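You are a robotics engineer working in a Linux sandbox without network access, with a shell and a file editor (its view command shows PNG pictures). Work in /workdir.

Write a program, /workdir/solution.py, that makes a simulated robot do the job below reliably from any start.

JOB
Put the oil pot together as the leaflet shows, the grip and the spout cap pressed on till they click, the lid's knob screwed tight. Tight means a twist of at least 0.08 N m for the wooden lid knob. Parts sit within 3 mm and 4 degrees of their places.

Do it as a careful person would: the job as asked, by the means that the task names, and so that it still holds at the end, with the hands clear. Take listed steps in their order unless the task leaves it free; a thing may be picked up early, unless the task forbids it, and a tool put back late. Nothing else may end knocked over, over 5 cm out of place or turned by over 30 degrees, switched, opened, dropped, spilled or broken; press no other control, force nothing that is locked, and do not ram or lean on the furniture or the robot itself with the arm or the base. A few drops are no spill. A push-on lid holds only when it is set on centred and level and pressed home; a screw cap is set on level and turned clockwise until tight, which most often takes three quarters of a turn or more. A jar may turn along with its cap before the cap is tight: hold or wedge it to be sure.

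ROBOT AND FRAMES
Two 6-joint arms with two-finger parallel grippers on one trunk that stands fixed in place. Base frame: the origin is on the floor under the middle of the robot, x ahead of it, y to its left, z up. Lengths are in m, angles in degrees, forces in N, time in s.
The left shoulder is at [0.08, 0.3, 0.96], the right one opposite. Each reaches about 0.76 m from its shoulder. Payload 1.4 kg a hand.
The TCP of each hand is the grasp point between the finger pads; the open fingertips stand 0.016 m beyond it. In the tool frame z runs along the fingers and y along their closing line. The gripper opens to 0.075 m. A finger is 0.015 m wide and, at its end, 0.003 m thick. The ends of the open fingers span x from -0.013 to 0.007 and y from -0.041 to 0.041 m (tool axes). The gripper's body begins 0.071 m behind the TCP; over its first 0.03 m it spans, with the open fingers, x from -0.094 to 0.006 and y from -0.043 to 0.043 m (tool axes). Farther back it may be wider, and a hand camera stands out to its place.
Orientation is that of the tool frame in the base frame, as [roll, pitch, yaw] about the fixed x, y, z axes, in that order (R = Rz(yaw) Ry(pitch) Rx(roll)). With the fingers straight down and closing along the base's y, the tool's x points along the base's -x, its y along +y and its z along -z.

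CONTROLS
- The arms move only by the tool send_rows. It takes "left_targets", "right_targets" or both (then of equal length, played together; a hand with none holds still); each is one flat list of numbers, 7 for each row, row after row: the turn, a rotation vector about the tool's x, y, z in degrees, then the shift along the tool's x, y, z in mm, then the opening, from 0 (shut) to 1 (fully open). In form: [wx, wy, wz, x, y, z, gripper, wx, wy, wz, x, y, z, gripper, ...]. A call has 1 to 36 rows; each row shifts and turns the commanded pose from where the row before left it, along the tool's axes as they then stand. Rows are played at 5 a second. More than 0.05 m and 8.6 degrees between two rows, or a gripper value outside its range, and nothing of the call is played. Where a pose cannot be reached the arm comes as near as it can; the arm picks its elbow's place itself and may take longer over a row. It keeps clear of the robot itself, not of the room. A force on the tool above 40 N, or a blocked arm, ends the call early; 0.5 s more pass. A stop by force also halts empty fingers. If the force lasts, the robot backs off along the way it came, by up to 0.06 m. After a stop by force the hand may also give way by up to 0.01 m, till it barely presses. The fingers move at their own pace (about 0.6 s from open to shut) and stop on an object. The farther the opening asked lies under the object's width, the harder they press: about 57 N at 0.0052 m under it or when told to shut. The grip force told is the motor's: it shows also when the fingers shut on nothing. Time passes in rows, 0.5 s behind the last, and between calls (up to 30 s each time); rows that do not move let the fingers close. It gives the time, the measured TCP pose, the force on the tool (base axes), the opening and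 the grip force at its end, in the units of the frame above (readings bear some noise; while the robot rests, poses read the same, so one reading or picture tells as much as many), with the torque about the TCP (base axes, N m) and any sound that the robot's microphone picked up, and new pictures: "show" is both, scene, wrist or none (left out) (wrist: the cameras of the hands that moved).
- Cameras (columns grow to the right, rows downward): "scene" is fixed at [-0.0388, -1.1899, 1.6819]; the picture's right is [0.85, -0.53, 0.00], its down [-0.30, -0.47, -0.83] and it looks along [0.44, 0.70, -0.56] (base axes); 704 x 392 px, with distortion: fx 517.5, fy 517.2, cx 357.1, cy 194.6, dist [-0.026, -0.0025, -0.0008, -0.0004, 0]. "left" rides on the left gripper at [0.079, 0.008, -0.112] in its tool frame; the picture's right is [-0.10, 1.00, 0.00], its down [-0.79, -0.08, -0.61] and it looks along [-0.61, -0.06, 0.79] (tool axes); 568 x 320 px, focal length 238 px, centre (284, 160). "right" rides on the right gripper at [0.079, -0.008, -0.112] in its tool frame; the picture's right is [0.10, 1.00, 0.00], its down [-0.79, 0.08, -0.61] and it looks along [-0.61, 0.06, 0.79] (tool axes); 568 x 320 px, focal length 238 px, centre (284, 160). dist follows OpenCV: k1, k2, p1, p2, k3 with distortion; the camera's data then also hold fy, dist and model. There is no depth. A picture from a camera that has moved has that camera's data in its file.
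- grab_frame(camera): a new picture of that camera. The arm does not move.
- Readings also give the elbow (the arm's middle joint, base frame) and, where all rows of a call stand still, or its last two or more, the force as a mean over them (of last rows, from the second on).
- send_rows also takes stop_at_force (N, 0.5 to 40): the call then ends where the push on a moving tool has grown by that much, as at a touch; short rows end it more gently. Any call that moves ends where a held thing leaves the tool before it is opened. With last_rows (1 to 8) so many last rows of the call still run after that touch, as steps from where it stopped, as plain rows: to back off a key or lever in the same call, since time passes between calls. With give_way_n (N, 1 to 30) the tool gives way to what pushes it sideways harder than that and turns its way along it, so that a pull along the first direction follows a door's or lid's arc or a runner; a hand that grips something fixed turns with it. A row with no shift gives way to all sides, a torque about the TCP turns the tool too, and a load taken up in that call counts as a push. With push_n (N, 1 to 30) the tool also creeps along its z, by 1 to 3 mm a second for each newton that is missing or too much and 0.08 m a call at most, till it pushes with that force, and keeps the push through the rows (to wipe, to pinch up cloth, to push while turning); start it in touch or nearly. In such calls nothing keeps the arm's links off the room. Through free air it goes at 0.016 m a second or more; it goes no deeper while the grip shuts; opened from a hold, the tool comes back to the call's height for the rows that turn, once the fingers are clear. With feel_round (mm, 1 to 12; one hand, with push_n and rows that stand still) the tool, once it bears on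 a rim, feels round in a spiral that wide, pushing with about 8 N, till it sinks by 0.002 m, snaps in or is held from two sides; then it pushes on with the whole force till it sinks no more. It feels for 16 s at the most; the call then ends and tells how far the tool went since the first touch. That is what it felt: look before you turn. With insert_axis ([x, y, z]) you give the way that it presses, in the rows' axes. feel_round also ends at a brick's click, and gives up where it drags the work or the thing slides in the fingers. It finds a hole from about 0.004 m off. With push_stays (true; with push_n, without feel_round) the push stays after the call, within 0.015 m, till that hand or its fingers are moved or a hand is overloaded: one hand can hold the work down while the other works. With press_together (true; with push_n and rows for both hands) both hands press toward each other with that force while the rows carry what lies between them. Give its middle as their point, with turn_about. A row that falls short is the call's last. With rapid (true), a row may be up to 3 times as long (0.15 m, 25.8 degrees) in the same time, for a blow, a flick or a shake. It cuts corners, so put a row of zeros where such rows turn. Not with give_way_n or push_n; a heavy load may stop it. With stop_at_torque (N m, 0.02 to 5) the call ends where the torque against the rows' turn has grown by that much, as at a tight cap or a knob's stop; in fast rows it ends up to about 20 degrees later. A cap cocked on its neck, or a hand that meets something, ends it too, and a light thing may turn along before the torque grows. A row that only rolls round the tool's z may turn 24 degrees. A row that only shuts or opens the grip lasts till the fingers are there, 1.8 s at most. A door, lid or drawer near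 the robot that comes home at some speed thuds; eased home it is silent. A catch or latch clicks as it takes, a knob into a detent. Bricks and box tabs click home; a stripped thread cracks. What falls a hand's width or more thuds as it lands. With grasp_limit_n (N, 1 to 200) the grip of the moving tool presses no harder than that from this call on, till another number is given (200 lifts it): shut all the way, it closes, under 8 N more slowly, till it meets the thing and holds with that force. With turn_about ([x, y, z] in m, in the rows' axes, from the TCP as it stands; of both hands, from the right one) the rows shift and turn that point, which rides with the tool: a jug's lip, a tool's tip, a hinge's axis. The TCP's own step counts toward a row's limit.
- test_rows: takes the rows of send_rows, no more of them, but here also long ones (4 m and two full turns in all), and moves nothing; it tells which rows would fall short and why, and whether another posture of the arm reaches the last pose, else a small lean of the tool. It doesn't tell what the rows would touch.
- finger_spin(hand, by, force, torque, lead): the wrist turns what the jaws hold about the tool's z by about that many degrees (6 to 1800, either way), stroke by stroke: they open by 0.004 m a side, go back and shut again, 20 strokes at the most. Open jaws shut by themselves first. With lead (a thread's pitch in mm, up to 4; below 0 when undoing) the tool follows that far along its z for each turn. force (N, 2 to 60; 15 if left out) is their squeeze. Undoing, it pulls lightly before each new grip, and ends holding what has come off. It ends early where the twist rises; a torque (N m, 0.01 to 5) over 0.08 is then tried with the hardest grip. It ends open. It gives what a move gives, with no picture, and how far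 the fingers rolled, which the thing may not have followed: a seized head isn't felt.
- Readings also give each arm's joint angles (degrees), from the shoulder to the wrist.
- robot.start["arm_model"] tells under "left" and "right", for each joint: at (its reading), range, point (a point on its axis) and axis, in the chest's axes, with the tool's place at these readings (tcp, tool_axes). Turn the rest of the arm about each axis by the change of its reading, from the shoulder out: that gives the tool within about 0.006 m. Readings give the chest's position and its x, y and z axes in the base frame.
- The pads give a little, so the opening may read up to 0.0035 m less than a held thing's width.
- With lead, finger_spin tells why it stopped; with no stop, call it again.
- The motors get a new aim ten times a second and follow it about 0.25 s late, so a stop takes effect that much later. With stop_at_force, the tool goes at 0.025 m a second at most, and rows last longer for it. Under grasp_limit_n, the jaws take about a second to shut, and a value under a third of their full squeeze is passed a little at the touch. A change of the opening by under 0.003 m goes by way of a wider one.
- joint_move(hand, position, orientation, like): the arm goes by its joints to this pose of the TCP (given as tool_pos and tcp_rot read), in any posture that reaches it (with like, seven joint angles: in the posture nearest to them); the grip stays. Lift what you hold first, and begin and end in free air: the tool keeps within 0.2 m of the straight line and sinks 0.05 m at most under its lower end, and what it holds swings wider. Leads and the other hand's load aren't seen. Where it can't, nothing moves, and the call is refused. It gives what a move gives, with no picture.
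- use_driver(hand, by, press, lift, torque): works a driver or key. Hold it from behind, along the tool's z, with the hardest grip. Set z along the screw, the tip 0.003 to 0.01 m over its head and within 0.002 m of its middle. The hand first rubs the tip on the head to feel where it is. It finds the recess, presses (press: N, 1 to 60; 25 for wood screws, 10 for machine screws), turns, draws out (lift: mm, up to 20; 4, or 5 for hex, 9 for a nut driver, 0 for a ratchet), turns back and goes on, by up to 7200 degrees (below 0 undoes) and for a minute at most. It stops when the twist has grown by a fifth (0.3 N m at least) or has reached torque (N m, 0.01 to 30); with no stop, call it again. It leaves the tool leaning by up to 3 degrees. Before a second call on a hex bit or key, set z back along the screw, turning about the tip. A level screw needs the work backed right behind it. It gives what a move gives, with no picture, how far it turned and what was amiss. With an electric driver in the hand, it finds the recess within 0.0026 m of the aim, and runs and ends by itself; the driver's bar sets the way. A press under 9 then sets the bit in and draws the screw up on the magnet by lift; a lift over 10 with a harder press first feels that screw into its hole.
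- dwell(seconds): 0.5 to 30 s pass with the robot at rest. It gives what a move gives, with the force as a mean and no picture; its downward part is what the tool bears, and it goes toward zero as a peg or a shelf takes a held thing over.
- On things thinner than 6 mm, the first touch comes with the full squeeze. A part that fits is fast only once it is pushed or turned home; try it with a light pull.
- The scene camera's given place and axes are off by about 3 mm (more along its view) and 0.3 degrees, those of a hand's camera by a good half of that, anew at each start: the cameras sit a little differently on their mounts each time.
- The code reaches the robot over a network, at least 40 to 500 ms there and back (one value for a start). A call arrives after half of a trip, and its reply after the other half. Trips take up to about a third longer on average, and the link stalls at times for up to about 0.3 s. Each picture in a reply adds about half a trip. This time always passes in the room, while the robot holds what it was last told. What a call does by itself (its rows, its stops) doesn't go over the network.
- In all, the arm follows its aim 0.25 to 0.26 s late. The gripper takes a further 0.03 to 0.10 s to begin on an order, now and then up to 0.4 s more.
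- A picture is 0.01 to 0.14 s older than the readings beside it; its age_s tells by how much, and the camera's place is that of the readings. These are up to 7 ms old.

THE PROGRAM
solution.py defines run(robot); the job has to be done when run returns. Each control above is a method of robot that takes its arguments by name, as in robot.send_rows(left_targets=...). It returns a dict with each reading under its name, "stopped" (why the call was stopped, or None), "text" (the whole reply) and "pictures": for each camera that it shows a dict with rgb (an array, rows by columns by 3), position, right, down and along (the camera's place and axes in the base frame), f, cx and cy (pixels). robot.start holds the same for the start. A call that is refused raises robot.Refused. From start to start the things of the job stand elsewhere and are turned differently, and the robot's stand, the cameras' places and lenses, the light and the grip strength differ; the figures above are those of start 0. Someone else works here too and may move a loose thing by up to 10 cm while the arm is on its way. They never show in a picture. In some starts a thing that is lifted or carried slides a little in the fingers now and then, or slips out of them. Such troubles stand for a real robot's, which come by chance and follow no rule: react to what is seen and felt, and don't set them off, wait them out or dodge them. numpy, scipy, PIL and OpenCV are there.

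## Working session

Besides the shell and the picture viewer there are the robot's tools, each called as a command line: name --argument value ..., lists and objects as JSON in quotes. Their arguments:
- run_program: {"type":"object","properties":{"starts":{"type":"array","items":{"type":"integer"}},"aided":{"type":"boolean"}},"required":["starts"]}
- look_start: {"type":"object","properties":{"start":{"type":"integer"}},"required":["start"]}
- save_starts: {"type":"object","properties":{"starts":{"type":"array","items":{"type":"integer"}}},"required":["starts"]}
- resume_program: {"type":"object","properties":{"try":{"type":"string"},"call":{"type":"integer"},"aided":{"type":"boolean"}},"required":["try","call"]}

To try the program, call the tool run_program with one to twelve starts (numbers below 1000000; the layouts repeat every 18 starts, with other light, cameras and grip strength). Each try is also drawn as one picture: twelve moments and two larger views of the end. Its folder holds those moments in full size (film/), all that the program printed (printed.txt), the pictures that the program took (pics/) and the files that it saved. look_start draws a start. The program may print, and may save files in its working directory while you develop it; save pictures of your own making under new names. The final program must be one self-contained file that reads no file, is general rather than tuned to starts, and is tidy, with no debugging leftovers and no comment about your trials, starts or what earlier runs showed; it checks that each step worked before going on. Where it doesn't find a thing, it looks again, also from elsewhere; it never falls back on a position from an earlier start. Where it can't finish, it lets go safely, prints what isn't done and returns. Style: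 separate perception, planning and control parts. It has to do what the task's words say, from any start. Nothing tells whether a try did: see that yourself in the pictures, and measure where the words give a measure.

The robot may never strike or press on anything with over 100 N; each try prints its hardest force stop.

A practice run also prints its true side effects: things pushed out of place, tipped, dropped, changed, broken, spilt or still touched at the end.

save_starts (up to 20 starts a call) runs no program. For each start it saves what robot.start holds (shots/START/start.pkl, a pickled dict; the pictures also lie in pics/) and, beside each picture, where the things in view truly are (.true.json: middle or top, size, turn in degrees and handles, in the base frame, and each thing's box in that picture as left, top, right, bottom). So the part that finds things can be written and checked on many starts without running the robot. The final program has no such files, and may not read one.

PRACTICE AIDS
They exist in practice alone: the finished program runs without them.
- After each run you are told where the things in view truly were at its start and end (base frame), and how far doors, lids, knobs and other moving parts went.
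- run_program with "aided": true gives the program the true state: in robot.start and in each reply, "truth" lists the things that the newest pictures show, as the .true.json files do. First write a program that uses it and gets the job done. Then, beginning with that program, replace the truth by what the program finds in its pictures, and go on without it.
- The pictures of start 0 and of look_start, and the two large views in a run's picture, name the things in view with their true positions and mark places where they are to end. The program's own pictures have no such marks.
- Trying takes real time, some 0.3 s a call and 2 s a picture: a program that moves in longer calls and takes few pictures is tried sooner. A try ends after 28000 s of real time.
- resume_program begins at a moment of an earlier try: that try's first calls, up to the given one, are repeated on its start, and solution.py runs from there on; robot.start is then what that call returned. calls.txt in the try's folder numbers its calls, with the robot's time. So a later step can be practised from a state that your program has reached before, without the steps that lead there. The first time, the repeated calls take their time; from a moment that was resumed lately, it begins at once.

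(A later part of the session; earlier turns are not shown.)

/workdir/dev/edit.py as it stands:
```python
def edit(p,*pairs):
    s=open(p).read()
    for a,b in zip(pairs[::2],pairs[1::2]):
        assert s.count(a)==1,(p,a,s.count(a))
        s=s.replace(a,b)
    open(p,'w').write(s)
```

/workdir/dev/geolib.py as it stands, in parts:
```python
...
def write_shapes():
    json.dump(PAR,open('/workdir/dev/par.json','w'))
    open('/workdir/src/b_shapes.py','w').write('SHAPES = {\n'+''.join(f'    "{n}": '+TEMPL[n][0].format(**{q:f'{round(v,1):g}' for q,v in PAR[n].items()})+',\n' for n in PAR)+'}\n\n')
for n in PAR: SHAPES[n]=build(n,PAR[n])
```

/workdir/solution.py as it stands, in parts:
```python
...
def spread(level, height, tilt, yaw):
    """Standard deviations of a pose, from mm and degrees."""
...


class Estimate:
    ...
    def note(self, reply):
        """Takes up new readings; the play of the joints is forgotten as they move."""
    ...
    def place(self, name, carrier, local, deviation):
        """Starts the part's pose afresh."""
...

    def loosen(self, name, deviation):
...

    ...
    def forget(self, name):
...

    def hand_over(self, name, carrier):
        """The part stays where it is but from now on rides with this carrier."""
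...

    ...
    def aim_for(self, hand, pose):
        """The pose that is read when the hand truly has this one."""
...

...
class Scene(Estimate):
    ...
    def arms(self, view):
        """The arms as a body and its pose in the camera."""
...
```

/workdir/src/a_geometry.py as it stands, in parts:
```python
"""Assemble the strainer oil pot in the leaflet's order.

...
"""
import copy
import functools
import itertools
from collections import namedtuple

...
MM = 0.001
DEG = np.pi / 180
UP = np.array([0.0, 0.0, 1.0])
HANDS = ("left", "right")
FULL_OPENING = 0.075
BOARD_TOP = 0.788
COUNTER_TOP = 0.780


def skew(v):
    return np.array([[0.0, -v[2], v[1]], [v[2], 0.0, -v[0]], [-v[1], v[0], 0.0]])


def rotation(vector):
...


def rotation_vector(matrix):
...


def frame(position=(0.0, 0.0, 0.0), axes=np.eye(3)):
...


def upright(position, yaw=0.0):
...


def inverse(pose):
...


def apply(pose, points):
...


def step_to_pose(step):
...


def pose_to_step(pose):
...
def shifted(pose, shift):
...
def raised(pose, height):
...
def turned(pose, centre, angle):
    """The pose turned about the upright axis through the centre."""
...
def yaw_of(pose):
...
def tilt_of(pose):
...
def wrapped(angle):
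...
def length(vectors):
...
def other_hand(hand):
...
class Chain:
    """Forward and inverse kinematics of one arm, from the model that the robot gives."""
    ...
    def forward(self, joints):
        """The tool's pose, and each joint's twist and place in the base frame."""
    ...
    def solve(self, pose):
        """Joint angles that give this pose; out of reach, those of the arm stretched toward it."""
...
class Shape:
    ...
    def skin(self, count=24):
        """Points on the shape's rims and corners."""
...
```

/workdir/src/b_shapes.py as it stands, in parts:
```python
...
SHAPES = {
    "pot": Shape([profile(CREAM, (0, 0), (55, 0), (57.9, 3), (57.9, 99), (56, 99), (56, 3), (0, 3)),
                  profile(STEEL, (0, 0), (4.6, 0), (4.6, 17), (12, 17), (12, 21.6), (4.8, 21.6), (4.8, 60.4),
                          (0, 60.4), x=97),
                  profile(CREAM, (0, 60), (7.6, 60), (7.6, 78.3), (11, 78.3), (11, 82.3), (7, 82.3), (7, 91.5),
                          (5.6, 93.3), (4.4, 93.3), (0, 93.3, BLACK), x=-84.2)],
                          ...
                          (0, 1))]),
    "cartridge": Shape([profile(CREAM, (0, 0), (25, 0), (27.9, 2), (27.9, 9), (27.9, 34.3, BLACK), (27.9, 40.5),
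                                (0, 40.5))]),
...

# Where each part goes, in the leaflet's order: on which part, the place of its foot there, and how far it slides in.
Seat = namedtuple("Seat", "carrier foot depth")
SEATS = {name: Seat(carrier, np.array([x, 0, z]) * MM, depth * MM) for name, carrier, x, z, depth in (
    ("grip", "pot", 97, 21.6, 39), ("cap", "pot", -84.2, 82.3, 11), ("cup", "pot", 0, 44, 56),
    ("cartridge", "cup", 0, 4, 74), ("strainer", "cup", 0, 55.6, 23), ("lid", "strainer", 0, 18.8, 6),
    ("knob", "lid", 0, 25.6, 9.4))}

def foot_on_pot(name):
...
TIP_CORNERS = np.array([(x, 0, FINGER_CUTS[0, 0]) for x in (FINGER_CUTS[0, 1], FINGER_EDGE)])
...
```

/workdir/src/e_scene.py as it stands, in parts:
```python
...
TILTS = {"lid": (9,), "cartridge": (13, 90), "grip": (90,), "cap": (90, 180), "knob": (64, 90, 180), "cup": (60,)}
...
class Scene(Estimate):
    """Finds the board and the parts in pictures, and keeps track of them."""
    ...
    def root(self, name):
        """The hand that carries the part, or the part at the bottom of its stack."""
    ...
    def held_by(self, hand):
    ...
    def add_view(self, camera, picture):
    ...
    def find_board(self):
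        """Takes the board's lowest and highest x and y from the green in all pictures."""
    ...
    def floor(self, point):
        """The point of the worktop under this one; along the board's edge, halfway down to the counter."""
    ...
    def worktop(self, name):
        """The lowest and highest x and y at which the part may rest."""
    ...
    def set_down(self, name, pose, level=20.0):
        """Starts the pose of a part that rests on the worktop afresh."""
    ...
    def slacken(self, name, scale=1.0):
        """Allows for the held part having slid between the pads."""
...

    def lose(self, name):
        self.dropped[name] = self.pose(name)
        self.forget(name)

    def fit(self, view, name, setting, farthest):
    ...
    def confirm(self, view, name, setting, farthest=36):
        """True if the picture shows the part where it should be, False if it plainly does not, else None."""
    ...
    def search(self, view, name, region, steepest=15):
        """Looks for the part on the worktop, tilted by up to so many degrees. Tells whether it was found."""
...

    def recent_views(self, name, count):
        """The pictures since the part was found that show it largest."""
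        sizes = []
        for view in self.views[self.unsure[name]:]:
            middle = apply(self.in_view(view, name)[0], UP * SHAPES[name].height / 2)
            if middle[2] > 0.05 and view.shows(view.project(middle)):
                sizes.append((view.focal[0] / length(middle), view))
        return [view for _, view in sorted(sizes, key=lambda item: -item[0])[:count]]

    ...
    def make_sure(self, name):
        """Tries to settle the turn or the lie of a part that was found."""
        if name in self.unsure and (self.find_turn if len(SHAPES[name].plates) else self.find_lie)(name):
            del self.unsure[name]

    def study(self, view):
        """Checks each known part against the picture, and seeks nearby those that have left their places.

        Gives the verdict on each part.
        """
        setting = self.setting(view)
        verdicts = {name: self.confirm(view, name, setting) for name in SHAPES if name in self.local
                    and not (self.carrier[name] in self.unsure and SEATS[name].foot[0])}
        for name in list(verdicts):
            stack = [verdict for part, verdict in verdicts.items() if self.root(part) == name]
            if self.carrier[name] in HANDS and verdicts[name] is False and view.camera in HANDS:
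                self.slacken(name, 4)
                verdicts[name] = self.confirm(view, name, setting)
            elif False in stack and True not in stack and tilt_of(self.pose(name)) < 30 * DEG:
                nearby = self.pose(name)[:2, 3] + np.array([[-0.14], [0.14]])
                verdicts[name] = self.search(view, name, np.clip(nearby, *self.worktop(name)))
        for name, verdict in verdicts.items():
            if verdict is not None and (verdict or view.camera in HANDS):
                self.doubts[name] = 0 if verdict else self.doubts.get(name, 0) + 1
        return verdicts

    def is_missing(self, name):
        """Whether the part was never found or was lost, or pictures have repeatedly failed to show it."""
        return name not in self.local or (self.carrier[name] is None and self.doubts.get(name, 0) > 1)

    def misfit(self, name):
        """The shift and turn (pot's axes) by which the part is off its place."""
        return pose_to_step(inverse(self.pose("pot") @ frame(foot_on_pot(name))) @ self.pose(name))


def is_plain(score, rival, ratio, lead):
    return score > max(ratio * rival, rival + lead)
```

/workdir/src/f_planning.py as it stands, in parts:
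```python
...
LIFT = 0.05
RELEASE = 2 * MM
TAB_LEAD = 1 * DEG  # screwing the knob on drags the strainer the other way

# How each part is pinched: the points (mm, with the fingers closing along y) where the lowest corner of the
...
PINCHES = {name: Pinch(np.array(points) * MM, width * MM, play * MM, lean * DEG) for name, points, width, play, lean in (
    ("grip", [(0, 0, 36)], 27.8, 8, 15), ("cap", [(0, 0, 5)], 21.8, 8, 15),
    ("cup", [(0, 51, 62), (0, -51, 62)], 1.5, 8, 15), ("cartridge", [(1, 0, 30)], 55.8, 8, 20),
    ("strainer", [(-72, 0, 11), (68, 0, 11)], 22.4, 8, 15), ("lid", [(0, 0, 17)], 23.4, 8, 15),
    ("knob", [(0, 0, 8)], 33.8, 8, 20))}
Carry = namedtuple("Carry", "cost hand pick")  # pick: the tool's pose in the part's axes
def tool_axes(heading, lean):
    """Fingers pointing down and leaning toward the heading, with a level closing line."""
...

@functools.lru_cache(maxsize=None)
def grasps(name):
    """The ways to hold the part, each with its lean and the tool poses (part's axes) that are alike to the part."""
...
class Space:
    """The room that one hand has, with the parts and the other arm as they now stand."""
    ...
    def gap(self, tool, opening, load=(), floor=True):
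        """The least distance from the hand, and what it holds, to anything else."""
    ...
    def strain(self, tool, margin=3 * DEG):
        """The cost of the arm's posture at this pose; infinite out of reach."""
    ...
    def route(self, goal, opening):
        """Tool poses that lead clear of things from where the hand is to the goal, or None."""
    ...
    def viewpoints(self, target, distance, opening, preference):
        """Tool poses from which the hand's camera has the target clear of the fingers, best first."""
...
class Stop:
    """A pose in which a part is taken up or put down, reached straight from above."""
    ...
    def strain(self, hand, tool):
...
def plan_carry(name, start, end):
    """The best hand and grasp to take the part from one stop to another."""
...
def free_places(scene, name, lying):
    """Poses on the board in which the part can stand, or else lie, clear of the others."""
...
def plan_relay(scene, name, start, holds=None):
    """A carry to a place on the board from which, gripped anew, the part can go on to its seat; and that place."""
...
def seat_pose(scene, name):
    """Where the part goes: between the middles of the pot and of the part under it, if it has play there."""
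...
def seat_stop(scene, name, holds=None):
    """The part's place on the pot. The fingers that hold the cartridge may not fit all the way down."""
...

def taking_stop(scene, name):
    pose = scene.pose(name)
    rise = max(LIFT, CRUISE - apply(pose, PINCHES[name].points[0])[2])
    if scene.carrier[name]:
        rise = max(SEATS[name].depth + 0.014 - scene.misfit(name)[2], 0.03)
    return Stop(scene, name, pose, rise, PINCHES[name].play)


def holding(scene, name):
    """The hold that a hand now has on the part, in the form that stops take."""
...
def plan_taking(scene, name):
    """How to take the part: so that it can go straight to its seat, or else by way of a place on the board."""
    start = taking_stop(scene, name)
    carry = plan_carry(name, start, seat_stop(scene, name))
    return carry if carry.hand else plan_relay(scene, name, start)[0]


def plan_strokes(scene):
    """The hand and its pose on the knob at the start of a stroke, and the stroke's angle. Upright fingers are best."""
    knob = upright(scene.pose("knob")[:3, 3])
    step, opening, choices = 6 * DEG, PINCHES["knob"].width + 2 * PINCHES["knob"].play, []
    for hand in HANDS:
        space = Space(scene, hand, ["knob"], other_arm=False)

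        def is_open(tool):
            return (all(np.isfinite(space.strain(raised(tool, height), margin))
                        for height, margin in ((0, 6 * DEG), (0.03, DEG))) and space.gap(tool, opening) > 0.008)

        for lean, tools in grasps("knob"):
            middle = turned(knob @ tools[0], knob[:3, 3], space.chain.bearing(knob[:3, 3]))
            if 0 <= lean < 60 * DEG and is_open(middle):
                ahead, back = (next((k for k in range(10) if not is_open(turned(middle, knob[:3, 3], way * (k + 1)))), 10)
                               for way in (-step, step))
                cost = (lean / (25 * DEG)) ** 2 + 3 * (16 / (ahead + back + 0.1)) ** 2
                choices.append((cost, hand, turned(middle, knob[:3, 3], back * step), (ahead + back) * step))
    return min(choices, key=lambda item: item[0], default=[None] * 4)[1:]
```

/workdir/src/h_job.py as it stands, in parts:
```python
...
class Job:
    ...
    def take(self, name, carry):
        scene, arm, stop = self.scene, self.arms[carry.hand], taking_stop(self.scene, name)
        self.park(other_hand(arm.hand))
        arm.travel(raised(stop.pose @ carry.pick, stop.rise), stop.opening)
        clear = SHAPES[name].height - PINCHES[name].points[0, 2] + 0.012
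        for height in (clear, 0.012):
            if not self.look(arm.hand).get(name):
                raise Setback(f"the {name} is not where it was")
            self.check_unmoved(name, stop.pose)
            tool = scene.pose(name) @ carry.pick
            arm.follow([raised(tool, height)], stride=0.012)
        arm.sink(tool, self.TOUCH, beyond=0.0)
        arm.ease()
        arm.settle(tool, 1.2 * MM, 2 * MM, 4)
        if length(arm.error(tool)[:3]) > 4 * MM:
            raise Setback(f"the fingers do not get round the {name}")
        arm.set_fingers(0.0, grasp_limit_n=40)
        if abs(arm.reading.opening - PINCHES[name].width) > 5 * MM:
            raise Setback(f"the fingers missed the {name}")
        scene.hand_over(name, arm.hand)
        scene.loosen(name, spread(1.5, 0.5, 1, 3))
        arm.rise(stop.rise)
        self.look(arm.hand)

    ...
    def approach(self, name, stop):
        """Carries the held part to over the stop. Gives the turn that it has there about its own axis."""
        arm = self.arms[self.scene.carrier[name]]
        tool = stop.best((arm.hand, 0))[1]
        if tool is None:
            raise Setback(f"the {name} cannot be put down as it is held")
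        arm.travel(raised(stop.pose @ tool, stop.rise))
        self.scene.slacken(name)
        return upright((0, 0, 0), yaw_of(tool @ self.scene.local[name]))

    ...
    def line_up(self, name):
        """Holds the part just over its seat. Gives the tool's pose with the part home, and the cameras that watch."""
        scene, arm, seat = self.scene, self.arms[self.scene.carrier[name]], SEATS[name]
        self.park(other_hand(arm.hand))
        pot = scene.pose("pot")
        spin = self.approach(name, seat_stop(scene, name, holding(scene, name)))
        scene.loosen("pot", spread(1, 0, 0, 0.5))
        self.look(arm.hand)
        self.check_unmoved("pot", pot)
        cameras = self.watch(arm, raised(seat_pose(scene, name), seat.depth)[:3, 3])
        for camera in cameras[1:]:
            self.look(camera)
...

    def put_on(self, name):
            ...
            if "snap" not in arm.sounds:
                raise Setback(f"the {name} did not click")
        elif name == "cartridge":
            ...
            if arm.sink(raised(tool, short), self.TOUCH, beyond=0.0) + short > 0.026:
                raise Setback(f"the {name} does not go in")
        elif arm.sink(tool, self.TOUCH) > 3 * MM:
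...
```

```bash
cd /workdir && cat > src/g_arm.py <<'EOF'
# ======================================================================================
# Control: the arms
# ======================================================================================

class Setback(Exception):
    """A step went wrong in a way that a fresh attempt may mend."""


class Arm:
    """Moves one hand to true poses, allowing for the errors of its readings and its soft joints."""

    STIFFNESS = np.array([80, 80, 80, 40, 10, 10])  # N m for each radian that a joint lags
    TOUCH = 0.008  # the lag of a hand that has met something

    def __init__(self, robot, scene, hand):
        self.robot, self.scene, self.hand = robot, scene, hand
        self.aim = self.reading.pose
        self.opening = FULL_OPENING
        self.reply, self.clicked = None, False

    @property
    def reading(self):
        return self.scene.readings[self.hand]

    @property
    def pose(self):
        return self.scene.pose(self.hand)

    @property
    def lag(self):
        """How far the hand is held off its aim; it presses the harder the farther that is."""
        return (self.reading.pose - self.aim)[:3, 3]

    def play(self, aims, rest=0, stride=0.03, swing=8 * DEG, **options):
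        """Sends the commanded pose through the aims. Gives why it was stopped, or None."""
        rows, reached = [], []
        for aim in aims:
            start = reached[-1] if reached else self.aim
            step = pose_to_step(inverse(start) @ aim)
            count = int(max(length(step[:3]) / stride, length(step[3:]) / swing)) + 1
            reached += [start @ step_to_pose(step * (k + 1) / count) for k in range(count)]
        reached += [reached[-1] if reached else self.aim] * rest
        for before, after in zip([self.aim] + reached, reached):
            step = pose_to_step(inverse(before) @ after)
            rows.append([*step[3:] / DEG, *step[:3] / MM, self.opening / FULL_OPENING])
        for first in range(0, len(rows), 36):
            targets = {self.hand + "_targets": np.ravel(rows[first:first + 36]).tolist()}
            self.reply = self.robot.send_rows(**targets, **options)
            self.scene.note(self.reply)
            self.clicked |= re.search("heard:.*(snap|click)", self.reply["text"]) is not None
            self.aim = reached[:first + 36][-1]
            if self.reply["stopped"] or "out of reach" in self.reply["text"]:
                self.aim = self.reading.pose
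                return self.reply["stopped"] or f"the {self.hand} hand is at the end of its reach"
        return None

    def move(self, aims, **options):
        stopped = self.play(aims, **options)
        if stopped:
            raise Setback(stopped)

    def follow(self, path, rest=2, **options):
        self.move([self.scene.aim_for(self.hand, pose) for pose in path], rest=rest, **options)

    def picture(self):
        """A picture from the hand's camera, taken at rest."""
        for _ in range(4):
            before = self.reading.pose
            self.play([], rest=1, show="wrist")
            if length((self.reading.pose - before)[:3, 3]) < 1.2 * MM:
                break
        return self.reply["pictures"][self.hand]

    def travel(self, goal, opening=None):
        """Goes to the pose by a clear route, with the fingers set to the opening on the way."""
        opening = self.opening if opening is None else min(opening, FULL_OPENING)
        path = Space(self.scene, self.hand).route(goal, max(opening, self.reading.opening))
        if path is None:
            raise Setback(f"the {self.hand} hand has no clear way")
        self.opening = opening
        self.follow(path, rest=3)
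        if length(self.lag) > 0.012:
            self.aim = self.reading.pose
            self.follow([goal])

    def error(self, goal):
        """The shift and turn (base axes) that the hand lacks to the goal."""
        pose = self.pose
        return np.r_[(goal - pose)[:3, 3], rotation_vector(goal[:3, :3] @ pose[:3, :3].T)]

    def nudge(self, step, stride=0.008, **options):
        """Shifts and turns the aim so that the hand truly moves by this step (base axes)."""
        pose = self.pose
        goal = frame(pose[:3, 3] + step[:3], rotation(step[3:]) @ pose[:3, :3])
        change = inverse(self.scene.aim_for(self.hand, pose)) @ self.scene.aim_for(self.hand, goal)
        self.move([self.aim @ change], stride=stride, **options)

    def rise(self, height):
        self.nudge(np.r_[UP * height, 0, 0, 0], rest=1)

    def settle(self, goal, level=0.8 * MM, height=1.5 * MM, attempts=8):
        """Corrects the aim till the hand truly rests at the goal."""
        for _ in range(attempts):
            error = self.error(goal)
            there = length(error[:2]) < level and abs(error[2]) < height and length(error[3:]) < 0.8 * DEG
            if there or length(self.lag) > 0.014:
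                return
            self.nudge(error * min(0.8, 0.006 / length(error[:3])))

    def sink(self, goal, beyond=0.005, lag=TOUCH):
        """Feels its way straight down through the goal till it lags so far or is so far beyond it.

        Gives the hand's height over the goal.
        """
        for _ in range(60):
            error = self.error(goal)
            left, bearing = beyond - error[2], self.lag[2] > 0.006
            if self.lag[2] > lag or left < 0.8 * MM:
                break
            down = min(left, np.clip(-0.5 * error[2], (3 if bearing else 2) * MM, 6 * MM))
            self.nudge(np.r_[0.6 * error[:2], 0, 0.5 * error[3:]] * (0.4 if bearing else 1) - np.r_[UP * down, 0, 0, 0])
        return -self.error(goal)[2]

    def pressing(self, reading, point, force):
        """The aim that makes a hand, which is read at this pose, press straight down on the point with the force."""
        chain = self.scene.chains[self.hand]
        joints = chain.solve(reading)
        tool, twists, _ = chain.forward(joints)
        torques = force * twists.T @ np.r_[UP, np.cross(point, UP)]
        return chain.forward(joints - torques / self.STIFFNESS)[0] @ inverse(tool) @ reading

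    def press(self, point, force):
        self.move([self.pressing(self.reading.pose, point, force)], stride=0.01)

    def ease(self):
        """Stops pressing."""
        if self.lag[2] > 4.5 * MM or length(self.lag[:2]) > 4.5 * MM:
            self.press(self.pose[:3, 3], 0.5)

    def twist(self, axis, angle, shift, force, pace, **options):
        """Turns the hand clockwise about an upright axis, pressing down and shifting it on the way.

        Tells whether the growing torque stopped it.
        """
        start, count = self.pose, int(angle / pace) + 1
        self.press(axis, force)
        path = [shifted(turned(start, axis, -angle * share), shift * share) for share in np.arange(1, count + 1) / count]
        stopped = self.play([self.pressing(self.scene.aim_for(self.hand, pose), axis, force) for pose in path], **options)
        if stopped and "torque" not in stopped:
            raise Setback(stopped)
        self.ease()
        return bool(stopped)

    def set_fingers(self, opening, **options):
        self.opening = min(opening, FULL_OPENING)
        self.play([], rest=2, **options)

    def holds(self, name):
        width = PINCHES[name].width
        return self.opening == 0 and max(width - 5 * MM, 1.3 * MM) < self.reading.opening < width + 5 * MM

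    def pinch(self, name):
        opening = self.opening
        self.set_fingers(0.0, grasp_limit_n=40)
        if not self.holds(name):
            self.set_fingers(opening)
            raise Setback(f"the fingers missed the {name}")

    def back_off(self):
        """Stops pressing and rises till the hand, and what it holds, are clear of things."""
        self.ease()
        space, height = Space(self.scene, self.hand, other_arm=False), 0.0
        while (height < 0.1 and space.gap(raised(self.pose, height), self.reading.opening) < 0.012
               and np.isfinite(space.strain(raised(self.pose, height + 0.005), DEG))):
            height += 0.005
        if height:
            self.rise(height)


EOF
cat > src/h_lookout.py <<'EOF'
# ======================================================================================
# Control: looking
# ======================================================================================

class Lookout:
    """Moves the cameras about till the scene knows where a part is."""

    def __init__(self, robot, scene, arms):
        self.robot, self.scene, self.arms = robot, scene, arms

    def picture(self, camera):
        picture = self.arms[camera].picture() if camera in HANDS else self.robot.grab_frame(camera=camera)["pictures"][camera]
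        for arm in self.arms.values():
            name = self.scene.held_by(arm.hand)
            if name and not arm.holds(name):
                raise Setback(f"the {name} has slipped out of the fingers")
        return self.scene.add_view(camera, picture)

    def look(self, camera):
        return self.scene.study(self.picture(camera))

    def park(self, hand):
        """Takes an empty hand out of the way."""
        arm, pose = self.arms[hand], rest_pose(self.scene.chains[hand])
        if length(arm.error(pose)[:3]) > 0.03 and not self.scene.held_by(hand):
            arm.travel(pose)

    def view_from(self, hand, target, distance, preference):
        """Brings the hand's camera to a view of the target. Tells whether there was one."""
        arm, space = self.arms[hand], Space(self.scene, hand)
        opening = arm.reading.opening if self.scene.held_by(hand) else FULL_OPENING
        for tool in itertools.islice(space.viewpoints(target, distance, opening, preference), 3):
            if space.route(tool, opening) is not None:
                arm.travel(tool, None if self.scene.held_by(hand) else opening)
                return True
        return False

    def watch(self, hand, target):
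        """Sets the other hand's camera to see the target past this hand's fingers. Gives the cameras that watch it."""
        own = np.arctan2(*self.scene.pose(hand)[1::-1, 0])

        def preference(heading, lean):
            return 6 * (abs(np.cos(heading - own)) - 0.55) ** 2 + 2 * abs(lean - 35 * DEG)

        return [hand, other_hand(hand)][:1 + self.view_from(other_hand(hand), target, 0.24, preference)]

    def close_views(self, target):
        """Takes pictures of the target from one side after another."""
        scene = self.scene
        for hand in sorted(HANDS, key=lambda hand: bool(scene.held_by(hand)) + length(scene.chains[hand].base - target)):
            bearing = scene.chains[hand].bearing(target)
            for turn, slant, distance in ((0, 15, 0.2), (55, 25, 0.17), (-55, 25, 0.17)):
                def preference(heading, lean):
                    return 2 * abs(heading - bearing - turn * DEG) + 2 * abs(lean - slant * DEG)

                self.park(other_hand(hand))
                if self.view_from(hand, target, distance, preference):
                    yield self.picture(hand)

    def wide_views(self):
        """Takes pictures of the whole worktop, one after another."""
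        for hand in HANDS:
            self.park(hand)
        yield self.picture("scene")
        for hand, arm in self.arms.items():
            if not self.scene.held_by(hand):
                for pose in survey_poses(self.scene, hand):
                    if Space(self.scene, hand).route(pose, FULL_OPENING) is not None:
                        arm.travel(pose, FULL_OPENING)
                        yield self.picture(hand)
                self.park(hand)

    def survey(self):
        """Raises the hands, and finds the board and as many of the parts as show."""
        scene, views = self.scene, []
        for hand, arm in self.arms.items():
            arm.follow([shifted(arm.pose, [-0.02, 0, max(0.95 - arm.pose[2, 3], 0)]), rest_pose(scene.chains[hand])])
        for view in self.wide_views():
            views.append(view)
            scene.find_board()
        if scene.board is None:
            raise Setback("the board is not in sight")
        for view in views:
            scene.study(view)
            scene.search_missing(view, 15)
        scene.study(views[0])
        scene.find_board()
        for view in views[1:]:
            scene.search_missing(view, 180)
        for name in list(scene.unsure):
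            scene.unsure[name] = scene.views.index(views[0])
            scene.make_sure(name)
        return True

    def seek(self, name):
        """Looks for a missing part: first where it last was, then all over the worktop."""
        scene = self.scene
        last = scene.pose(name) if name in scene.local else scene.dropped.get(name)
        close = () if last is None else itertools.islice(self.close_views(scene.floor(last[:3, 3])), 3)
        for view in itertools.chain(close, self.wide_views()):
            scene.study(view)
            if not scene.is_missing(name) or scene.search_seat(view, name) or scene.search(view, name, scene.worktop(name), 180):
                return
        raise Setback(f"the {name} is not in sight")

    def locate(self, name):
        """Makes sure where the part is, and how it stands or lies."""
        scene = self.scene
        if scene.is_missing(name):
            self.seek(name)
        views = self.close_views(scene.middle(name))
        while not scene.make_sure(name):
            view = next(views, None)
            if view is not None:
                scene.study(view)
            if view is None or scene.is_missing(name):
                scene.disbelieve(name)
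                raise Setback(f"the {name} cannot be made out")

    def inspect(self, name):
        """Measures anew how the part sits on the pot."""
        scene = self.scene
        target = apply(scene.pose("pot"), foot_on_pot(name) + [0, -0.03 * (name == "strainer"), SHAPES[name].height])
        seen = 0
        for view in itertools.islice(self.close_views(target), 4):
            seen += bool(scene.study(view).get(name))
            if seen == 2:
                return True
        return bool(seen)


EOF
git mv 2>/dev/null; rm src/h_job.py; cat > src/i_job.py <<'EOF'
# ======================================================================================
# Control: the job
# ======================================================================================

class Job:
    """The steps of the leaflet. Each step's method does one move and tells whether the step is then done."""

    ATTEMPTS = 16
    CLICKING = ("grip", "cap")
    LOOSE = ("cup", "strainer", "lid")

    def __init__(self, robot):
        self.troubles = (Setback, robot.Refused)
        self.scene = Scene({hand: Chain(robot.start, hand) for hand in HANDS})
        self.scene.note(robot.start)
        self.arms = {hand: Arm(robot, self.scene, hand) for hand in HANDS}
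        self.lookout = Lookout(robot, self.scene, self.arms)
        self.tight = False

    # Taking

    def grasp(self, name, stop, carry):
        """Brings the fingers round the part, looking at it on the way, and shuts them."""
        scene, arm = self.scene, self.arms[carry.hand]
        self.lookout.park(other_hand(arm.hand))
        arm.travel(raised(stop.pose @ carry.pick, stop.rise), stop.opening)
        overlap = apply(stop.pose, SHAPES[name].skin())[:, 2].max() - apply(stop.pose @ carry.pick, TIP_CORNERS)[:, 2].min()
        for height in (min(overlap + 0.012, stop.rise), 0.012):
            self.check_unmoved(name, stop.pose, self.lookout.look(arm.hand).get(name) or scene.carrier[name])
            tool = scene.pose(name) @ carry.pick
            arm.follow([raised(tool, height)], stride=0.012)
        if arm.sink(tool, beyond=0.0) > 2 * MM:  # a finger has met something beside the part
            arm.ease()
            arm.settle(raised(tool, 0.009), attempts=4)
            arm.set_fingers(PINCHES[name].width + 2 * TIGHT_PLAY)
            arm.sink(tool, beyond=0.0)
        arm.ease()
        arm.settle(tool, 1.2 * MM, 2 * MM, 4)
        if length(arm.error(tool)[:3]) > 5 * MM:
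            raise Setback(f"the fingers do not get round the {name}")
        arm.pinch(name)
        return arm

    def check_unmoved(self, name, before, seen=True):
        step = pose_to_step(inverse(before) @ self.scene.pose(name))
        if not seen:
            self.scene.doubts[name] += 1
        if not seen or length(step * [1, 1, 1, 0.05, 0.05, 0.05]) > 0.012 or self.scene.root(name) in self.scene.unsure:
            raise Setback(f"the {name} is not where it was")

    def take(self, name):
        stop, carry = plan_taking(self.scene, name)
        if carry.hand is None:
            raise Setback(f"neither hand can take the {name}")
        arm = self.grasp(name, stop, carry)
        self.scene.pick_up(name, arm.hand)
        arm.rise(stop.rise)
        self.lookout.look(arm.hand)

    # Putting

    def approach(self, name, stop):
        """Carries the held part to over the stop. Gives the turn that it has there about its own axis."""
        arm = self.arms[self.scene.carrier[name]]
        tool = stop.best((arm.hand, 0))[1]
        self.lookout.park(other_hand(arm.hand))
        arm.travel(raised(stop.pose @ tool, stop.rise))
        self.scene.slacken(name)
        return upright((0, 0, 0), yaw_of(tool @ self.scene.local[name]))

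    def let_go(self, name, carrier, rise):
        arm = self.arms[self.scene.carrier[name]]
        arm.ease()
        self.scene.hand_over(name, carrier)
        arm.set_fingers(PINCHES[name].width + 2 * (RELEASE if name == "cartridge" else 0.005))
        arm.rise(rise)

    def put_down(self, name, pose):
        """Sets the held part on the board."""
        scene, arm = self.scene, self.arms[self.scene.carrier[name]]
        if pose is None:
            raise Setback(f"the {name} cannot be put down as it is held")
        spin = self.approach(name, Stop(scene, name, pose, LIFT, RELEASE, holding(scene, name)))
        self.lookout.look(arm.hand)
        tool = pose @ spin @ inverse(scene.local[name])
        arm.follow([raised(tool, 0.012)], stride=0.012)
        if arm.sink(tool) > 6 * MM:
            raise Setback(f"something is under the {name}")
        self.let_go(name, None, LIFT)
        scene.leave_on_board(name)
        self.lookout.look(arm.hand)

    def line_up(self, name, stop):
        """Holds the part just over its seat. Gives the tool's pose with the part home, and the cameras that watch."""
        scene, arm, seat = self.scene, self.arms[self.scene.carrier[name]], SEATS[name]
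        pot = scene.pose("pot")
        spin = self.approach(name, stop)
        scene.loosen("pot", spread(1, 0, 0, 0.5))
        self.check_unmoved("pot", pot, scene.shows_pot(self.lookout.look(arm.hand)) is not False)
        cameras = self.lookout.watch(arm.hand, raised(seat_pose(scene, name), seat.depth)[:3, 3])
        for watching in (cameras[1:], cameras):
            for camera in watching:
                self.lookout.look(camera)
            self.check_unmoved("pot", pot)
            tool = seat_pose(scene, name) @ spin @ inverse(scene.local[name])
            if length(arm.error(raised(tool, seat.depth + 0.008))[:3]) > 0.012:
                arm.follow([raised(tool, seat.depth + 0.010)], stride=0.012)
            arm.settle(raised(tool, seat.depth + 0.006), 0.8 * MM, 2.5 * MM)
            scene.slacken(name, 0.3)
        return tool, cameras

    def press_on(self, arm, name, tool):
        """Slides the part onto its post, and presses harder and harder till it clicks."""
        if arm.sink(tool) > SEATS[name].depth - 3 * MM or not (arm.clicked or arm.sink(tool, lag=0.014) < 8 * MM):
            raise Setback(f"the {name} does not go on")
        touching, point = arm.reading.pose, self.scene.pose(name)[:3, 3]
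        for force in (3, 4.5, 6, 7.5, 9, 11, 14, 18, 24):
            if not arm.clicked and arm.error(tool)[2] < (3 + force / 2) * MM:  # any deeper, the pot is tipping
                arm.move([arm.pressing(touching, point, force)], stride=0.01)
        if not arm.clicked:
            raise Setback(f"the {name} did not click")

    def lower_in(self, arm, name, tool):
        """Lowers the part into its seat, or as far as there is room to open the fingers."""
        space, opening = Space(self.scene, arm.hand, [name]), PINCHES[name].width + 2 * RELEASE
        heights = np.arange(22 if name == "cartridge" else 0) * MM
        short = max((height for height in heights if space.gap(raised(tool, height), opening) < 2 * MM), default=0)
        if arm.sink(raised(tool, short), beyond=0.0 if short else 0.005) > SEATS[name].proud:
            raise Setback(f"the {name} does not go in")

    def put_on(self, name, stop):
        scene, arm, seat = self.scene, self.arms[self.scene.carrier[name]], SEATS[name]
        tool, cameras = self.line_up(name, stop)
        (self.press_on if name in self.CLICKING else self.lower_in)(arm, name, tool)
        self.let_go(name, seat.carrier, max(seat.depth + arm.error(tool)[2], 0.03))
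        scene.place(name, seat.carrier, frame(seat.foot), spread(1.5, 1.5, 1.5, 2))
        scene.loosen("pot", spread(2, 0, 0, 1.5))
        if not any([self.lookout.look(camera).get(name) for camera in cameras] + [arm.clicked]):
            if not self.lookout.inspect(name):
                scene.lose(name)

    # Checking and straightening

    def is_seated(self, name):
        scene = self.scene
        if scene.root(name) != "pot":
            return False
        if name in self.CLICKING:
            return any(arm.clicked for arm in self.arms.values())
        return (scene.local[name][2, 3] - SEATS[name].foot[2] < SEATS[name].proud
                and tilt_of(scene.local[name]) < (8 if name == "knob" else 3.5) * DEG)

    def straighten(self, name):
        """Shifts and turns a part that sits on the pot to the middle of its place, without lifting it off."""
        scene = self.scene
        stop = Stop(scene, name, scene.pose(name), 0.03, PINCHES[name].play)
        carry = plan_carry(name, stop, stop)
        if carry.hand is None:
            return
        arm = self.grasp(name, stop, carry)
        scene.pick_up(name, arm.hand)
        try:
            self.lookout.look(arm.hand)
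            seat = seat_pose(scene, name)
            spin = 0.0 if name == "strainer" else yaw_of(inverse(seat) @ scene.pose(name))
            arm.settle(raised(seat @ upright((0, 0, 0), spin) @ inverse(scene.local[name]), 0.5 * MM), 0.6 * MM)
        finally:
            self.let_go(name, SEATS[name].carrier, stop.rise)
        scene.loosen(name, spread(1, 1, 1, 1))
        self.lookout.inspect(name)

    def centre(self, name, share):
        """Straightens the part if it is off by over this share of what the job allows. Tells whether it then fits."""
        if self.scene.offset(name) > share:
            self.lookout.inspect(name)
        for _ in range(2):
            if self.scene.offset(name) > share:
                self.straighten(name)
        return self.scene.offset(name) < 1

    # Screwing

    def stroke(self, arm, start, angle, force, pace, **options):
        """Grips the knob anew and turns it, pressing the lid down so that it holds still. Tells whether it stopped."""
        scene = self.scene
        axis = seat_pose(scene, "knob")[:3, 3]
        start = shifted(start, axis + UP * 2 * MM)
        back = wrapped(yaw_of(arm.pose @ inverse(start)))
        if abs(back) > 4 * DEG or arm.error(start)[2] < -2 * MM:
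            arm.set_fingers(PINCHES["knob"].width + 2 * PINCHES["knob"].play)
            arm.follow([turned(start, axis, turn) for turn in np.linspace(back, 0, int(abs(back) / (7.5 * DEG)) + 2)[1:]], rest=1)
            arm.settle(start, 1.2 * MM, 2 * MM, 3)
            arm.pinch("knob")
        scene.stir()
        self.lookout.look(arm.hand)
        axis = scene.pose("knob")[:3, 3]
        inward = np.clip(2 * (scene.pose("pot")[:3, 3] - axis), -5 * MM, 5 * MM) * [1, 1, 0]
        return arm.twist(axis, angle, inward, force, pace, **options)

    def screw(self):
        """Gives the knob about one turn, and the last twist once it is snug. Tells whether it is tight."""
        scene = self.scene
        hand, start, sweep = plan_strokes(scene)
        if hand is None:
            raise Setback("neither hand can turn the knob")
        stop = Stop(scene, "knob", scene.pose("knob"), 0.03, PINCHES["knob"].play)
        arm = self.grasp("knob", stop, Carry(0, hand, inverse(stop.pose) @ shifted(start, stop.pose[:3, 3])))
        try:
            for _ in range(round(400 * DEG / sweep)):
                if self.stroke(arm, start, sweep, 7, 5 * DEG, stop_at_torque=0.05):
                    self.stroke(arm, start, 32 * DEG, 13, 2 * DEG)
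                    if self.stroke(arm, start, 20 * DEG, 13, 1.5 * DEG, stop_at_torque=TIGHT_TWIST):
                        return True
            return False
        finally:
            arm.ease()
            arm.set_fingers(stop.opening)
            arm.rise(stop.rise)
            scene.stir()

    # The steps

    def mount(self, name):
        scene = self.scene
        self.lookout.locate("pot")
        self.lookout.locate(name)
        if self.is_seated(name):
            return name not in self.LOOSE or self.centre(name, 0.65)
        if scene.carrier[name] not in HANDS:
            self.take(name)
        holds = holding(scene, name)
        stop = seat_stop(scene, name, holds)
        if plan_carry(name, stop, stop).hand:
            self.put_on(name, stop)
        else:
            self.put_down(name, plan_relay(scene, name, None, holds)[1])
        return False

    def tighten(self):
        self.lookout.locate("pot")
        self.tight = self.tight or self.screw()
        self.lookout.inspect("strainer")
        fitting = [self.centre(name, 0.65 if self.tight else 0.85) for name in ("strainer", "lid")[:1 + self.tight]]
        return self.tight and all(fitting)

    def recover(self):
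        """After a setback: notes what has slipped out of the fingers, and backs the hands off."""
        for arm in self.arms.values():
            name = self.scene.held_by(arm.hand)
            with contextlib.suppress(*self.troubles):
                if name in self.CLICKING and arm.clicked:
                    self.let_go(name, "pot", SEATS[name].depth)
                elif name and not arm.holds(name):
                    self.scene.lose(name)
                arm.back_off()

    def attempt(self, step):
        """Repeats the step, recovering from setbacks, till it is done. Tells whether it is."""
        for arm in self.arms.values():
            arm.clicked = False
        for _ in range(self.ATTEMPTS):
            try:
                if step():
                    return True
            except self.troubles as trouble:
                print(f"Setback: {trouble}.")
                self.recover()
        return False

    def withdraw(self):
        """Sets down what is still held, and takes the hands clear."""
        for hand in HANDS:
            name = self.scene.held_by(hand)
            if name:
                self.put_down(name, plan_aside(self.scene, name))
        for hand in HANDS:
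            self.lookout.park(hand)
        return True

    def run(self):
        steps = [("find the parts", self.lookout.survey)]
        steps += [(f"put the {name} on", functools.partial(self.mount, name)) for name in SEATS]
        steps += [("screw the knob tight", self.tighten)]
        while steps and self.attempt(steps[0][1]):
            print(f"Done: {steps.pop(0)[0]}.")
        if not self.attempt(self.withdraw):
            steps.append(("take the hands clear", None))
        print("Not done: " + "; ".join(text for text, _ in steps) + "." if steps else "The oil pot is put together.")


def run(robot):
    Job(robot).run()
EOF
cat > /tmp/e.py <<'EOF'
exec(open('/workdir/dev/edit.py').read())
edit('src/a_geometry.py','import copy\nimport functools\nimport itertools\n','import contextlib\nimport copy\nimport functools\nimport itertools\nimport re\n',
'COUNTER_TOP = 0.780\n','COUNTER_TOP = 0.780\n\n# What the job allows and asks.\nALLOWED_SHIFT = 3 * MM\nALLOWED_TURN = 4 * DEG\nTIGHT_TWIST = 0.08\n')
edit('src/b_shapes.py','''# Where each part goes, in the leaflet's order: on which part, the place of its foot there, and how far it slides in.
Seat = namedtuple("Seat", "carrier foot depth")
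SEATS = {name: Seat(carrier, np.array([x, 0, z]) * MM, depth * MM) for name, carrier, x, z, depth in (
    ("grip", "pot", 97, 21.6, 39), ("cap", "pot", -84.2, 82.3, 11), ("cup", "pot", 0, 44, 56),
    ("cartridge", "cup", 0, 4, 74), ("strainer", "cup", 0, 55.6, 23), ("lid", "strainer", 0, 18.8, 6),
    ("knob", "lid", 0, 25.6, 9.4))}''','''# Where each part goes, in the leaflet's order: on which part, the place of its foot there, how far it slides in,
# and how proud it may seem to stand once it is set on.
Seat = namedtuple("Seat", "carrier foot depth proud")
SEATS = {name: Seat(carrier, np.array([x, 0, z]) * MM, depth * MM, proud * MM) for name, carrier, x, z, depth, proud in (
    ("grip", "pot", 97, 21.6, 39, 3), ("cap", "pot", -84.2, 82.3, 11, 3), ("cup", "pot", 0, 44, 56, 4),
    ("cartridge", "cup", 0, 4, 74, 6), ("strainer", "cup", 0, 55.6, 23, 3), ("lid", "strainer", 0, 18.8, 6, 3),
    ("knob", "lid", 0, 25.6, 9.4, 6))}''')
edit('src/e_scene.py','''    def lose(self, name):
        self.dropped[name] = self.pose(name)
        self.forget(name)
''','''    def stir(self):
        """Allows for the stack having crept under a stroke on the knob."""
        for name, deviation in (("pot", (0.7, 0, 0, 0.5)), ("cup", (0.5, 0, 0, 0)), ("strainer", (1, 0, 0, 1.5)),
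                                ("lid", (2, 0.3, 0.3, 0)), ("knob", (0.1, 0.4, 0.5, 0))):
            self.loosen(name, spread(*deviation))

    def pick_up(self, name, hand):
        self.hand_over(name, hand)
        self.loosen(name, spread(1.5, 0.5, 1, 3))
        self.dropped.pop(name, None)

    def leave_on_board(self, name):
        """Takes a part that was let go to have settled on the board."""
        pose = self.pose(name)
        if tilt_of(pose) < 30 * DEG:
            self.set_down(name, upright(np.r_[pose[:2, 3], BOARD_TOP], yaw_of(pose)), 4)
        else:
            self.set_down(name, pose, 8)
            self.unsure[name], self.dropped[name] = len(self.views), pose

    def lose(self, name):
        self.dropped[name] = self.pose(name)
        self.forget(name)

    def disbelieve(self, name):
        """Has a part that could not be made out sought afresh."""
        self.doubts[name] = 2
        if name not in self.carrier.values():
            self.forget(name)
            self.unsure.pop(name, None)
''',
'''    def recent_views(self, name, count):''','''    def search_missing(self, view, steepest):
        for name in SHAPES:
            if name not in self.local and (steepest < 30 or max(TILTS.get(name, [0])) > 30):
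                self.search(view, name, self.worktop(name), steepest)

    def search_seat(self, view, name):
        """Looks whether a part that was dropped over the pot has fallen into its seat."""
        if name not in self.dropped or length(self.dropped[name][:2, 3] - apply(self.pose("pot"), foot_on_pot(name))[:2]) > 0.06:
            return False
        setting = self.setting(view)
        for share in (0, 0.2, 0.4):
            self.place(name, SEATS[name].carrier, frame(SEATS[name].foot + UP * share * SEATS[name].depth), spread(6, 6, 8, 8))
            if self.confirm(view, name, setting):
                return True
        self.forget(name)
        return False

    def recent_views(self, name, count):''',
'''        """Tries to settle the turn or the lie of a part that was found."""
        if name in self.unsure and (self.find_turn if len(SHAPES[name].plates) else self.find_lie)(name):
            del self.unsure[name]
''','''        """Tries to settle the turn or the lie of a part that was found. Tells whether it is settled."""
        if name in self.unsure and (self.find_turn if len(SHAPES[name].plates) else self.find_lie)(name):
            del self.unsure[name]
        return name not in self.unsure
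''',
'''        for name in list(verdicts):
            stack = [verdict for part, verdict in verdicts.items() if self.root(part) == name]
            if self.carrier[name] in HANDS''','''        for name in list(verdicts):
            if self.carrier[name] in HANDS''',
'''            elif False in stack and True not in stack and tilt_of''','''            elif self.stack_verdict(name, verdicts) is False and tilt_of''',
'''    def is_missing(self, name):''','''    def stack_verdict(self, name, verdicts):
        """The verdict on a part together with all that has been put on it."""
        stack = [verdict for part, verdict in verdicts.items() if self.root(part) == name]
        return True if True in stack else False if False in stack else None

    def is_missing(self, name):''',
'''@ self.pose(name))


def is_plain''','''@ self.pose(name))

    def offset(self, name):
        """How far the part is off the middle of its place, as a share of what the job allows."""
        misfit = self.misfit(name)
        return max(length(misfit[:2]) / ALLOWED_SHIFT, abs(misfit[5]) / ALLOWED_TURN * (name == "strainer"))


def is_plain''')
edit('src/i_job.py','scene.shows_pot(self.lookout.look(arm.hand))','scene.stack_verdict("pot", self.lookout.look(arm.hand))')
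edit('src/f_planning.py','RELEASE = 2 * MM\n','RELEASE = 2 * MM\nTIGHT_PLAY = 2.5 * MM\n',
'''def taking_stop(scene, name):''','''def taking_stop(scene, name, play):''',
'''    return Stop(scene, name, pose, rise, PINCHES[name].play)''','''    return Stop(scene, name, pose, rise, play)''',
'''    """How to take the part: so that it can go straight to its seat, or else by way of a place on the board."""
    start = taking_stop(scene, name)
    carry = plan_carry(name, start, seat_stop(scene, name))
    return carry if carry.hand else plan_relay(scene, name, start)[0]
''','''    """Where and how to take the part: so that it can go straight to its seat, or else by way of the board."""
    for play in (PINCHES[name].play, TIGHT_PLAY):
        start = taking_stop(scene, name, play)
        carry = plan_carry(name, start, seat_stop(scene, name))
        carry = carry if carry.hand else plan_relay(scene, name, start)[0]
        if carry.hand:
            break
    return start, carry


def plan_aside(scene, name):
    """The nearest place on the board where the held part can be set down, or None."""
    lying = tilt_of(scene.pose(name)) > 45 * DEG
    for pose in sorted(free_places(scene, name, lying), key=lambda pose: length(pose[:3, 3] - scene.middle(name))):
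        stop = Stop(scene, name, pose, LIFT, RELEASE, holding(scene, name))
        if plan_carry(name, stop, stop).hand:
            return pose
    return None
''',
'''    """The hand and its pose on the knob at the start of a stroke, and the stroke's angle. Upright fingers are best."""
    knob = upright(scene.pose("knob")[:3, 3])
''','''    """The hand, its pose from the knob's foot at the start of a stroke, and the stroke's angle."""
    foot = seat_pose(scene, "knob")[:3, 3]
''',
'''        def is_open(tool):
            return (all(''','''        def is_open(tool, turn):
            tool = upright(foot, space.chain.bearing(foot) + turn) @ tool
            return (all(''',
'''            middle = turned(knob @ tools[0], knob[:3, 3], space.chain.bearing(knob[:3, 3]))
            if 0 <= lean < 60 * DEG and is_open(middle):
                ahead, back = (next((k for k in range(10) if not is_open(turned(middle, knob[:3, 3], way * (k + 1)))), 10)
                               for way in (-step, step))
                cost = (lean / (25 * DEG)) ** 2 + 3 * (16 / (ahead + back + 0.1)) ** 2
                choices.append((cost, hand, turned(middle, knob[:3, 3], back * step), (ahead + back) * step))
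''','''            if 0 <= lean < 60 * DEG and is_open(tools[0], 0):
                ahead, back = (next((k for k in range(10) if not is_open(tools[0], way * (k + 1))), 10) for way in (-step, step))
                if ahead + back > 5:
                    cost = (lean / (25 * DEG)) ** 2 + 3 * (16 / (ahead + back)) ** 2
                    start = upright((0, 0, 0), space.chain.bearing(foot) + back * step) @ tools[0]
                    choices.append((cost, hand, start, (ahead + back) * step))
''',
'''@functools.lru_cache(maxsize=None)
def grasps(name):''','''def outlook(chain, inward, reach, height):
    """A tool pose high over the worktop, turned from straight ahead toward the robot's middle."""
    heading = -np.sign(chain.base[1]) * inward
    return frame(chain.base + rotation(UP * heading) @ [reach, 0, height], tool_axes(heading, 8 * DEG))


def rest_pose(chain):
    return outlook(chain, -20 * DEG, 0.24, 0.08)


def survey_poses(scene, hand):
    middle = 0.47 if scene.board is None else scene.board[:, 0].mean()
    reach = np.clip(middle - 0.14, 0.26, 0.36)
    return [outlook(scene.chains[hand], turn * DEG, reach + more, 0.07) for turn, more in ((-20, 0), (10, 0), (40, 0.03))]


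@functools.lru_cache(maxsize=None)
def grasps(name):''')
EOF
python /tmp/e.py && ./mk.sh && python -m pyflakes solution.py 2>&1 | head
```

```text
python3.13: No module named pyflakes
```

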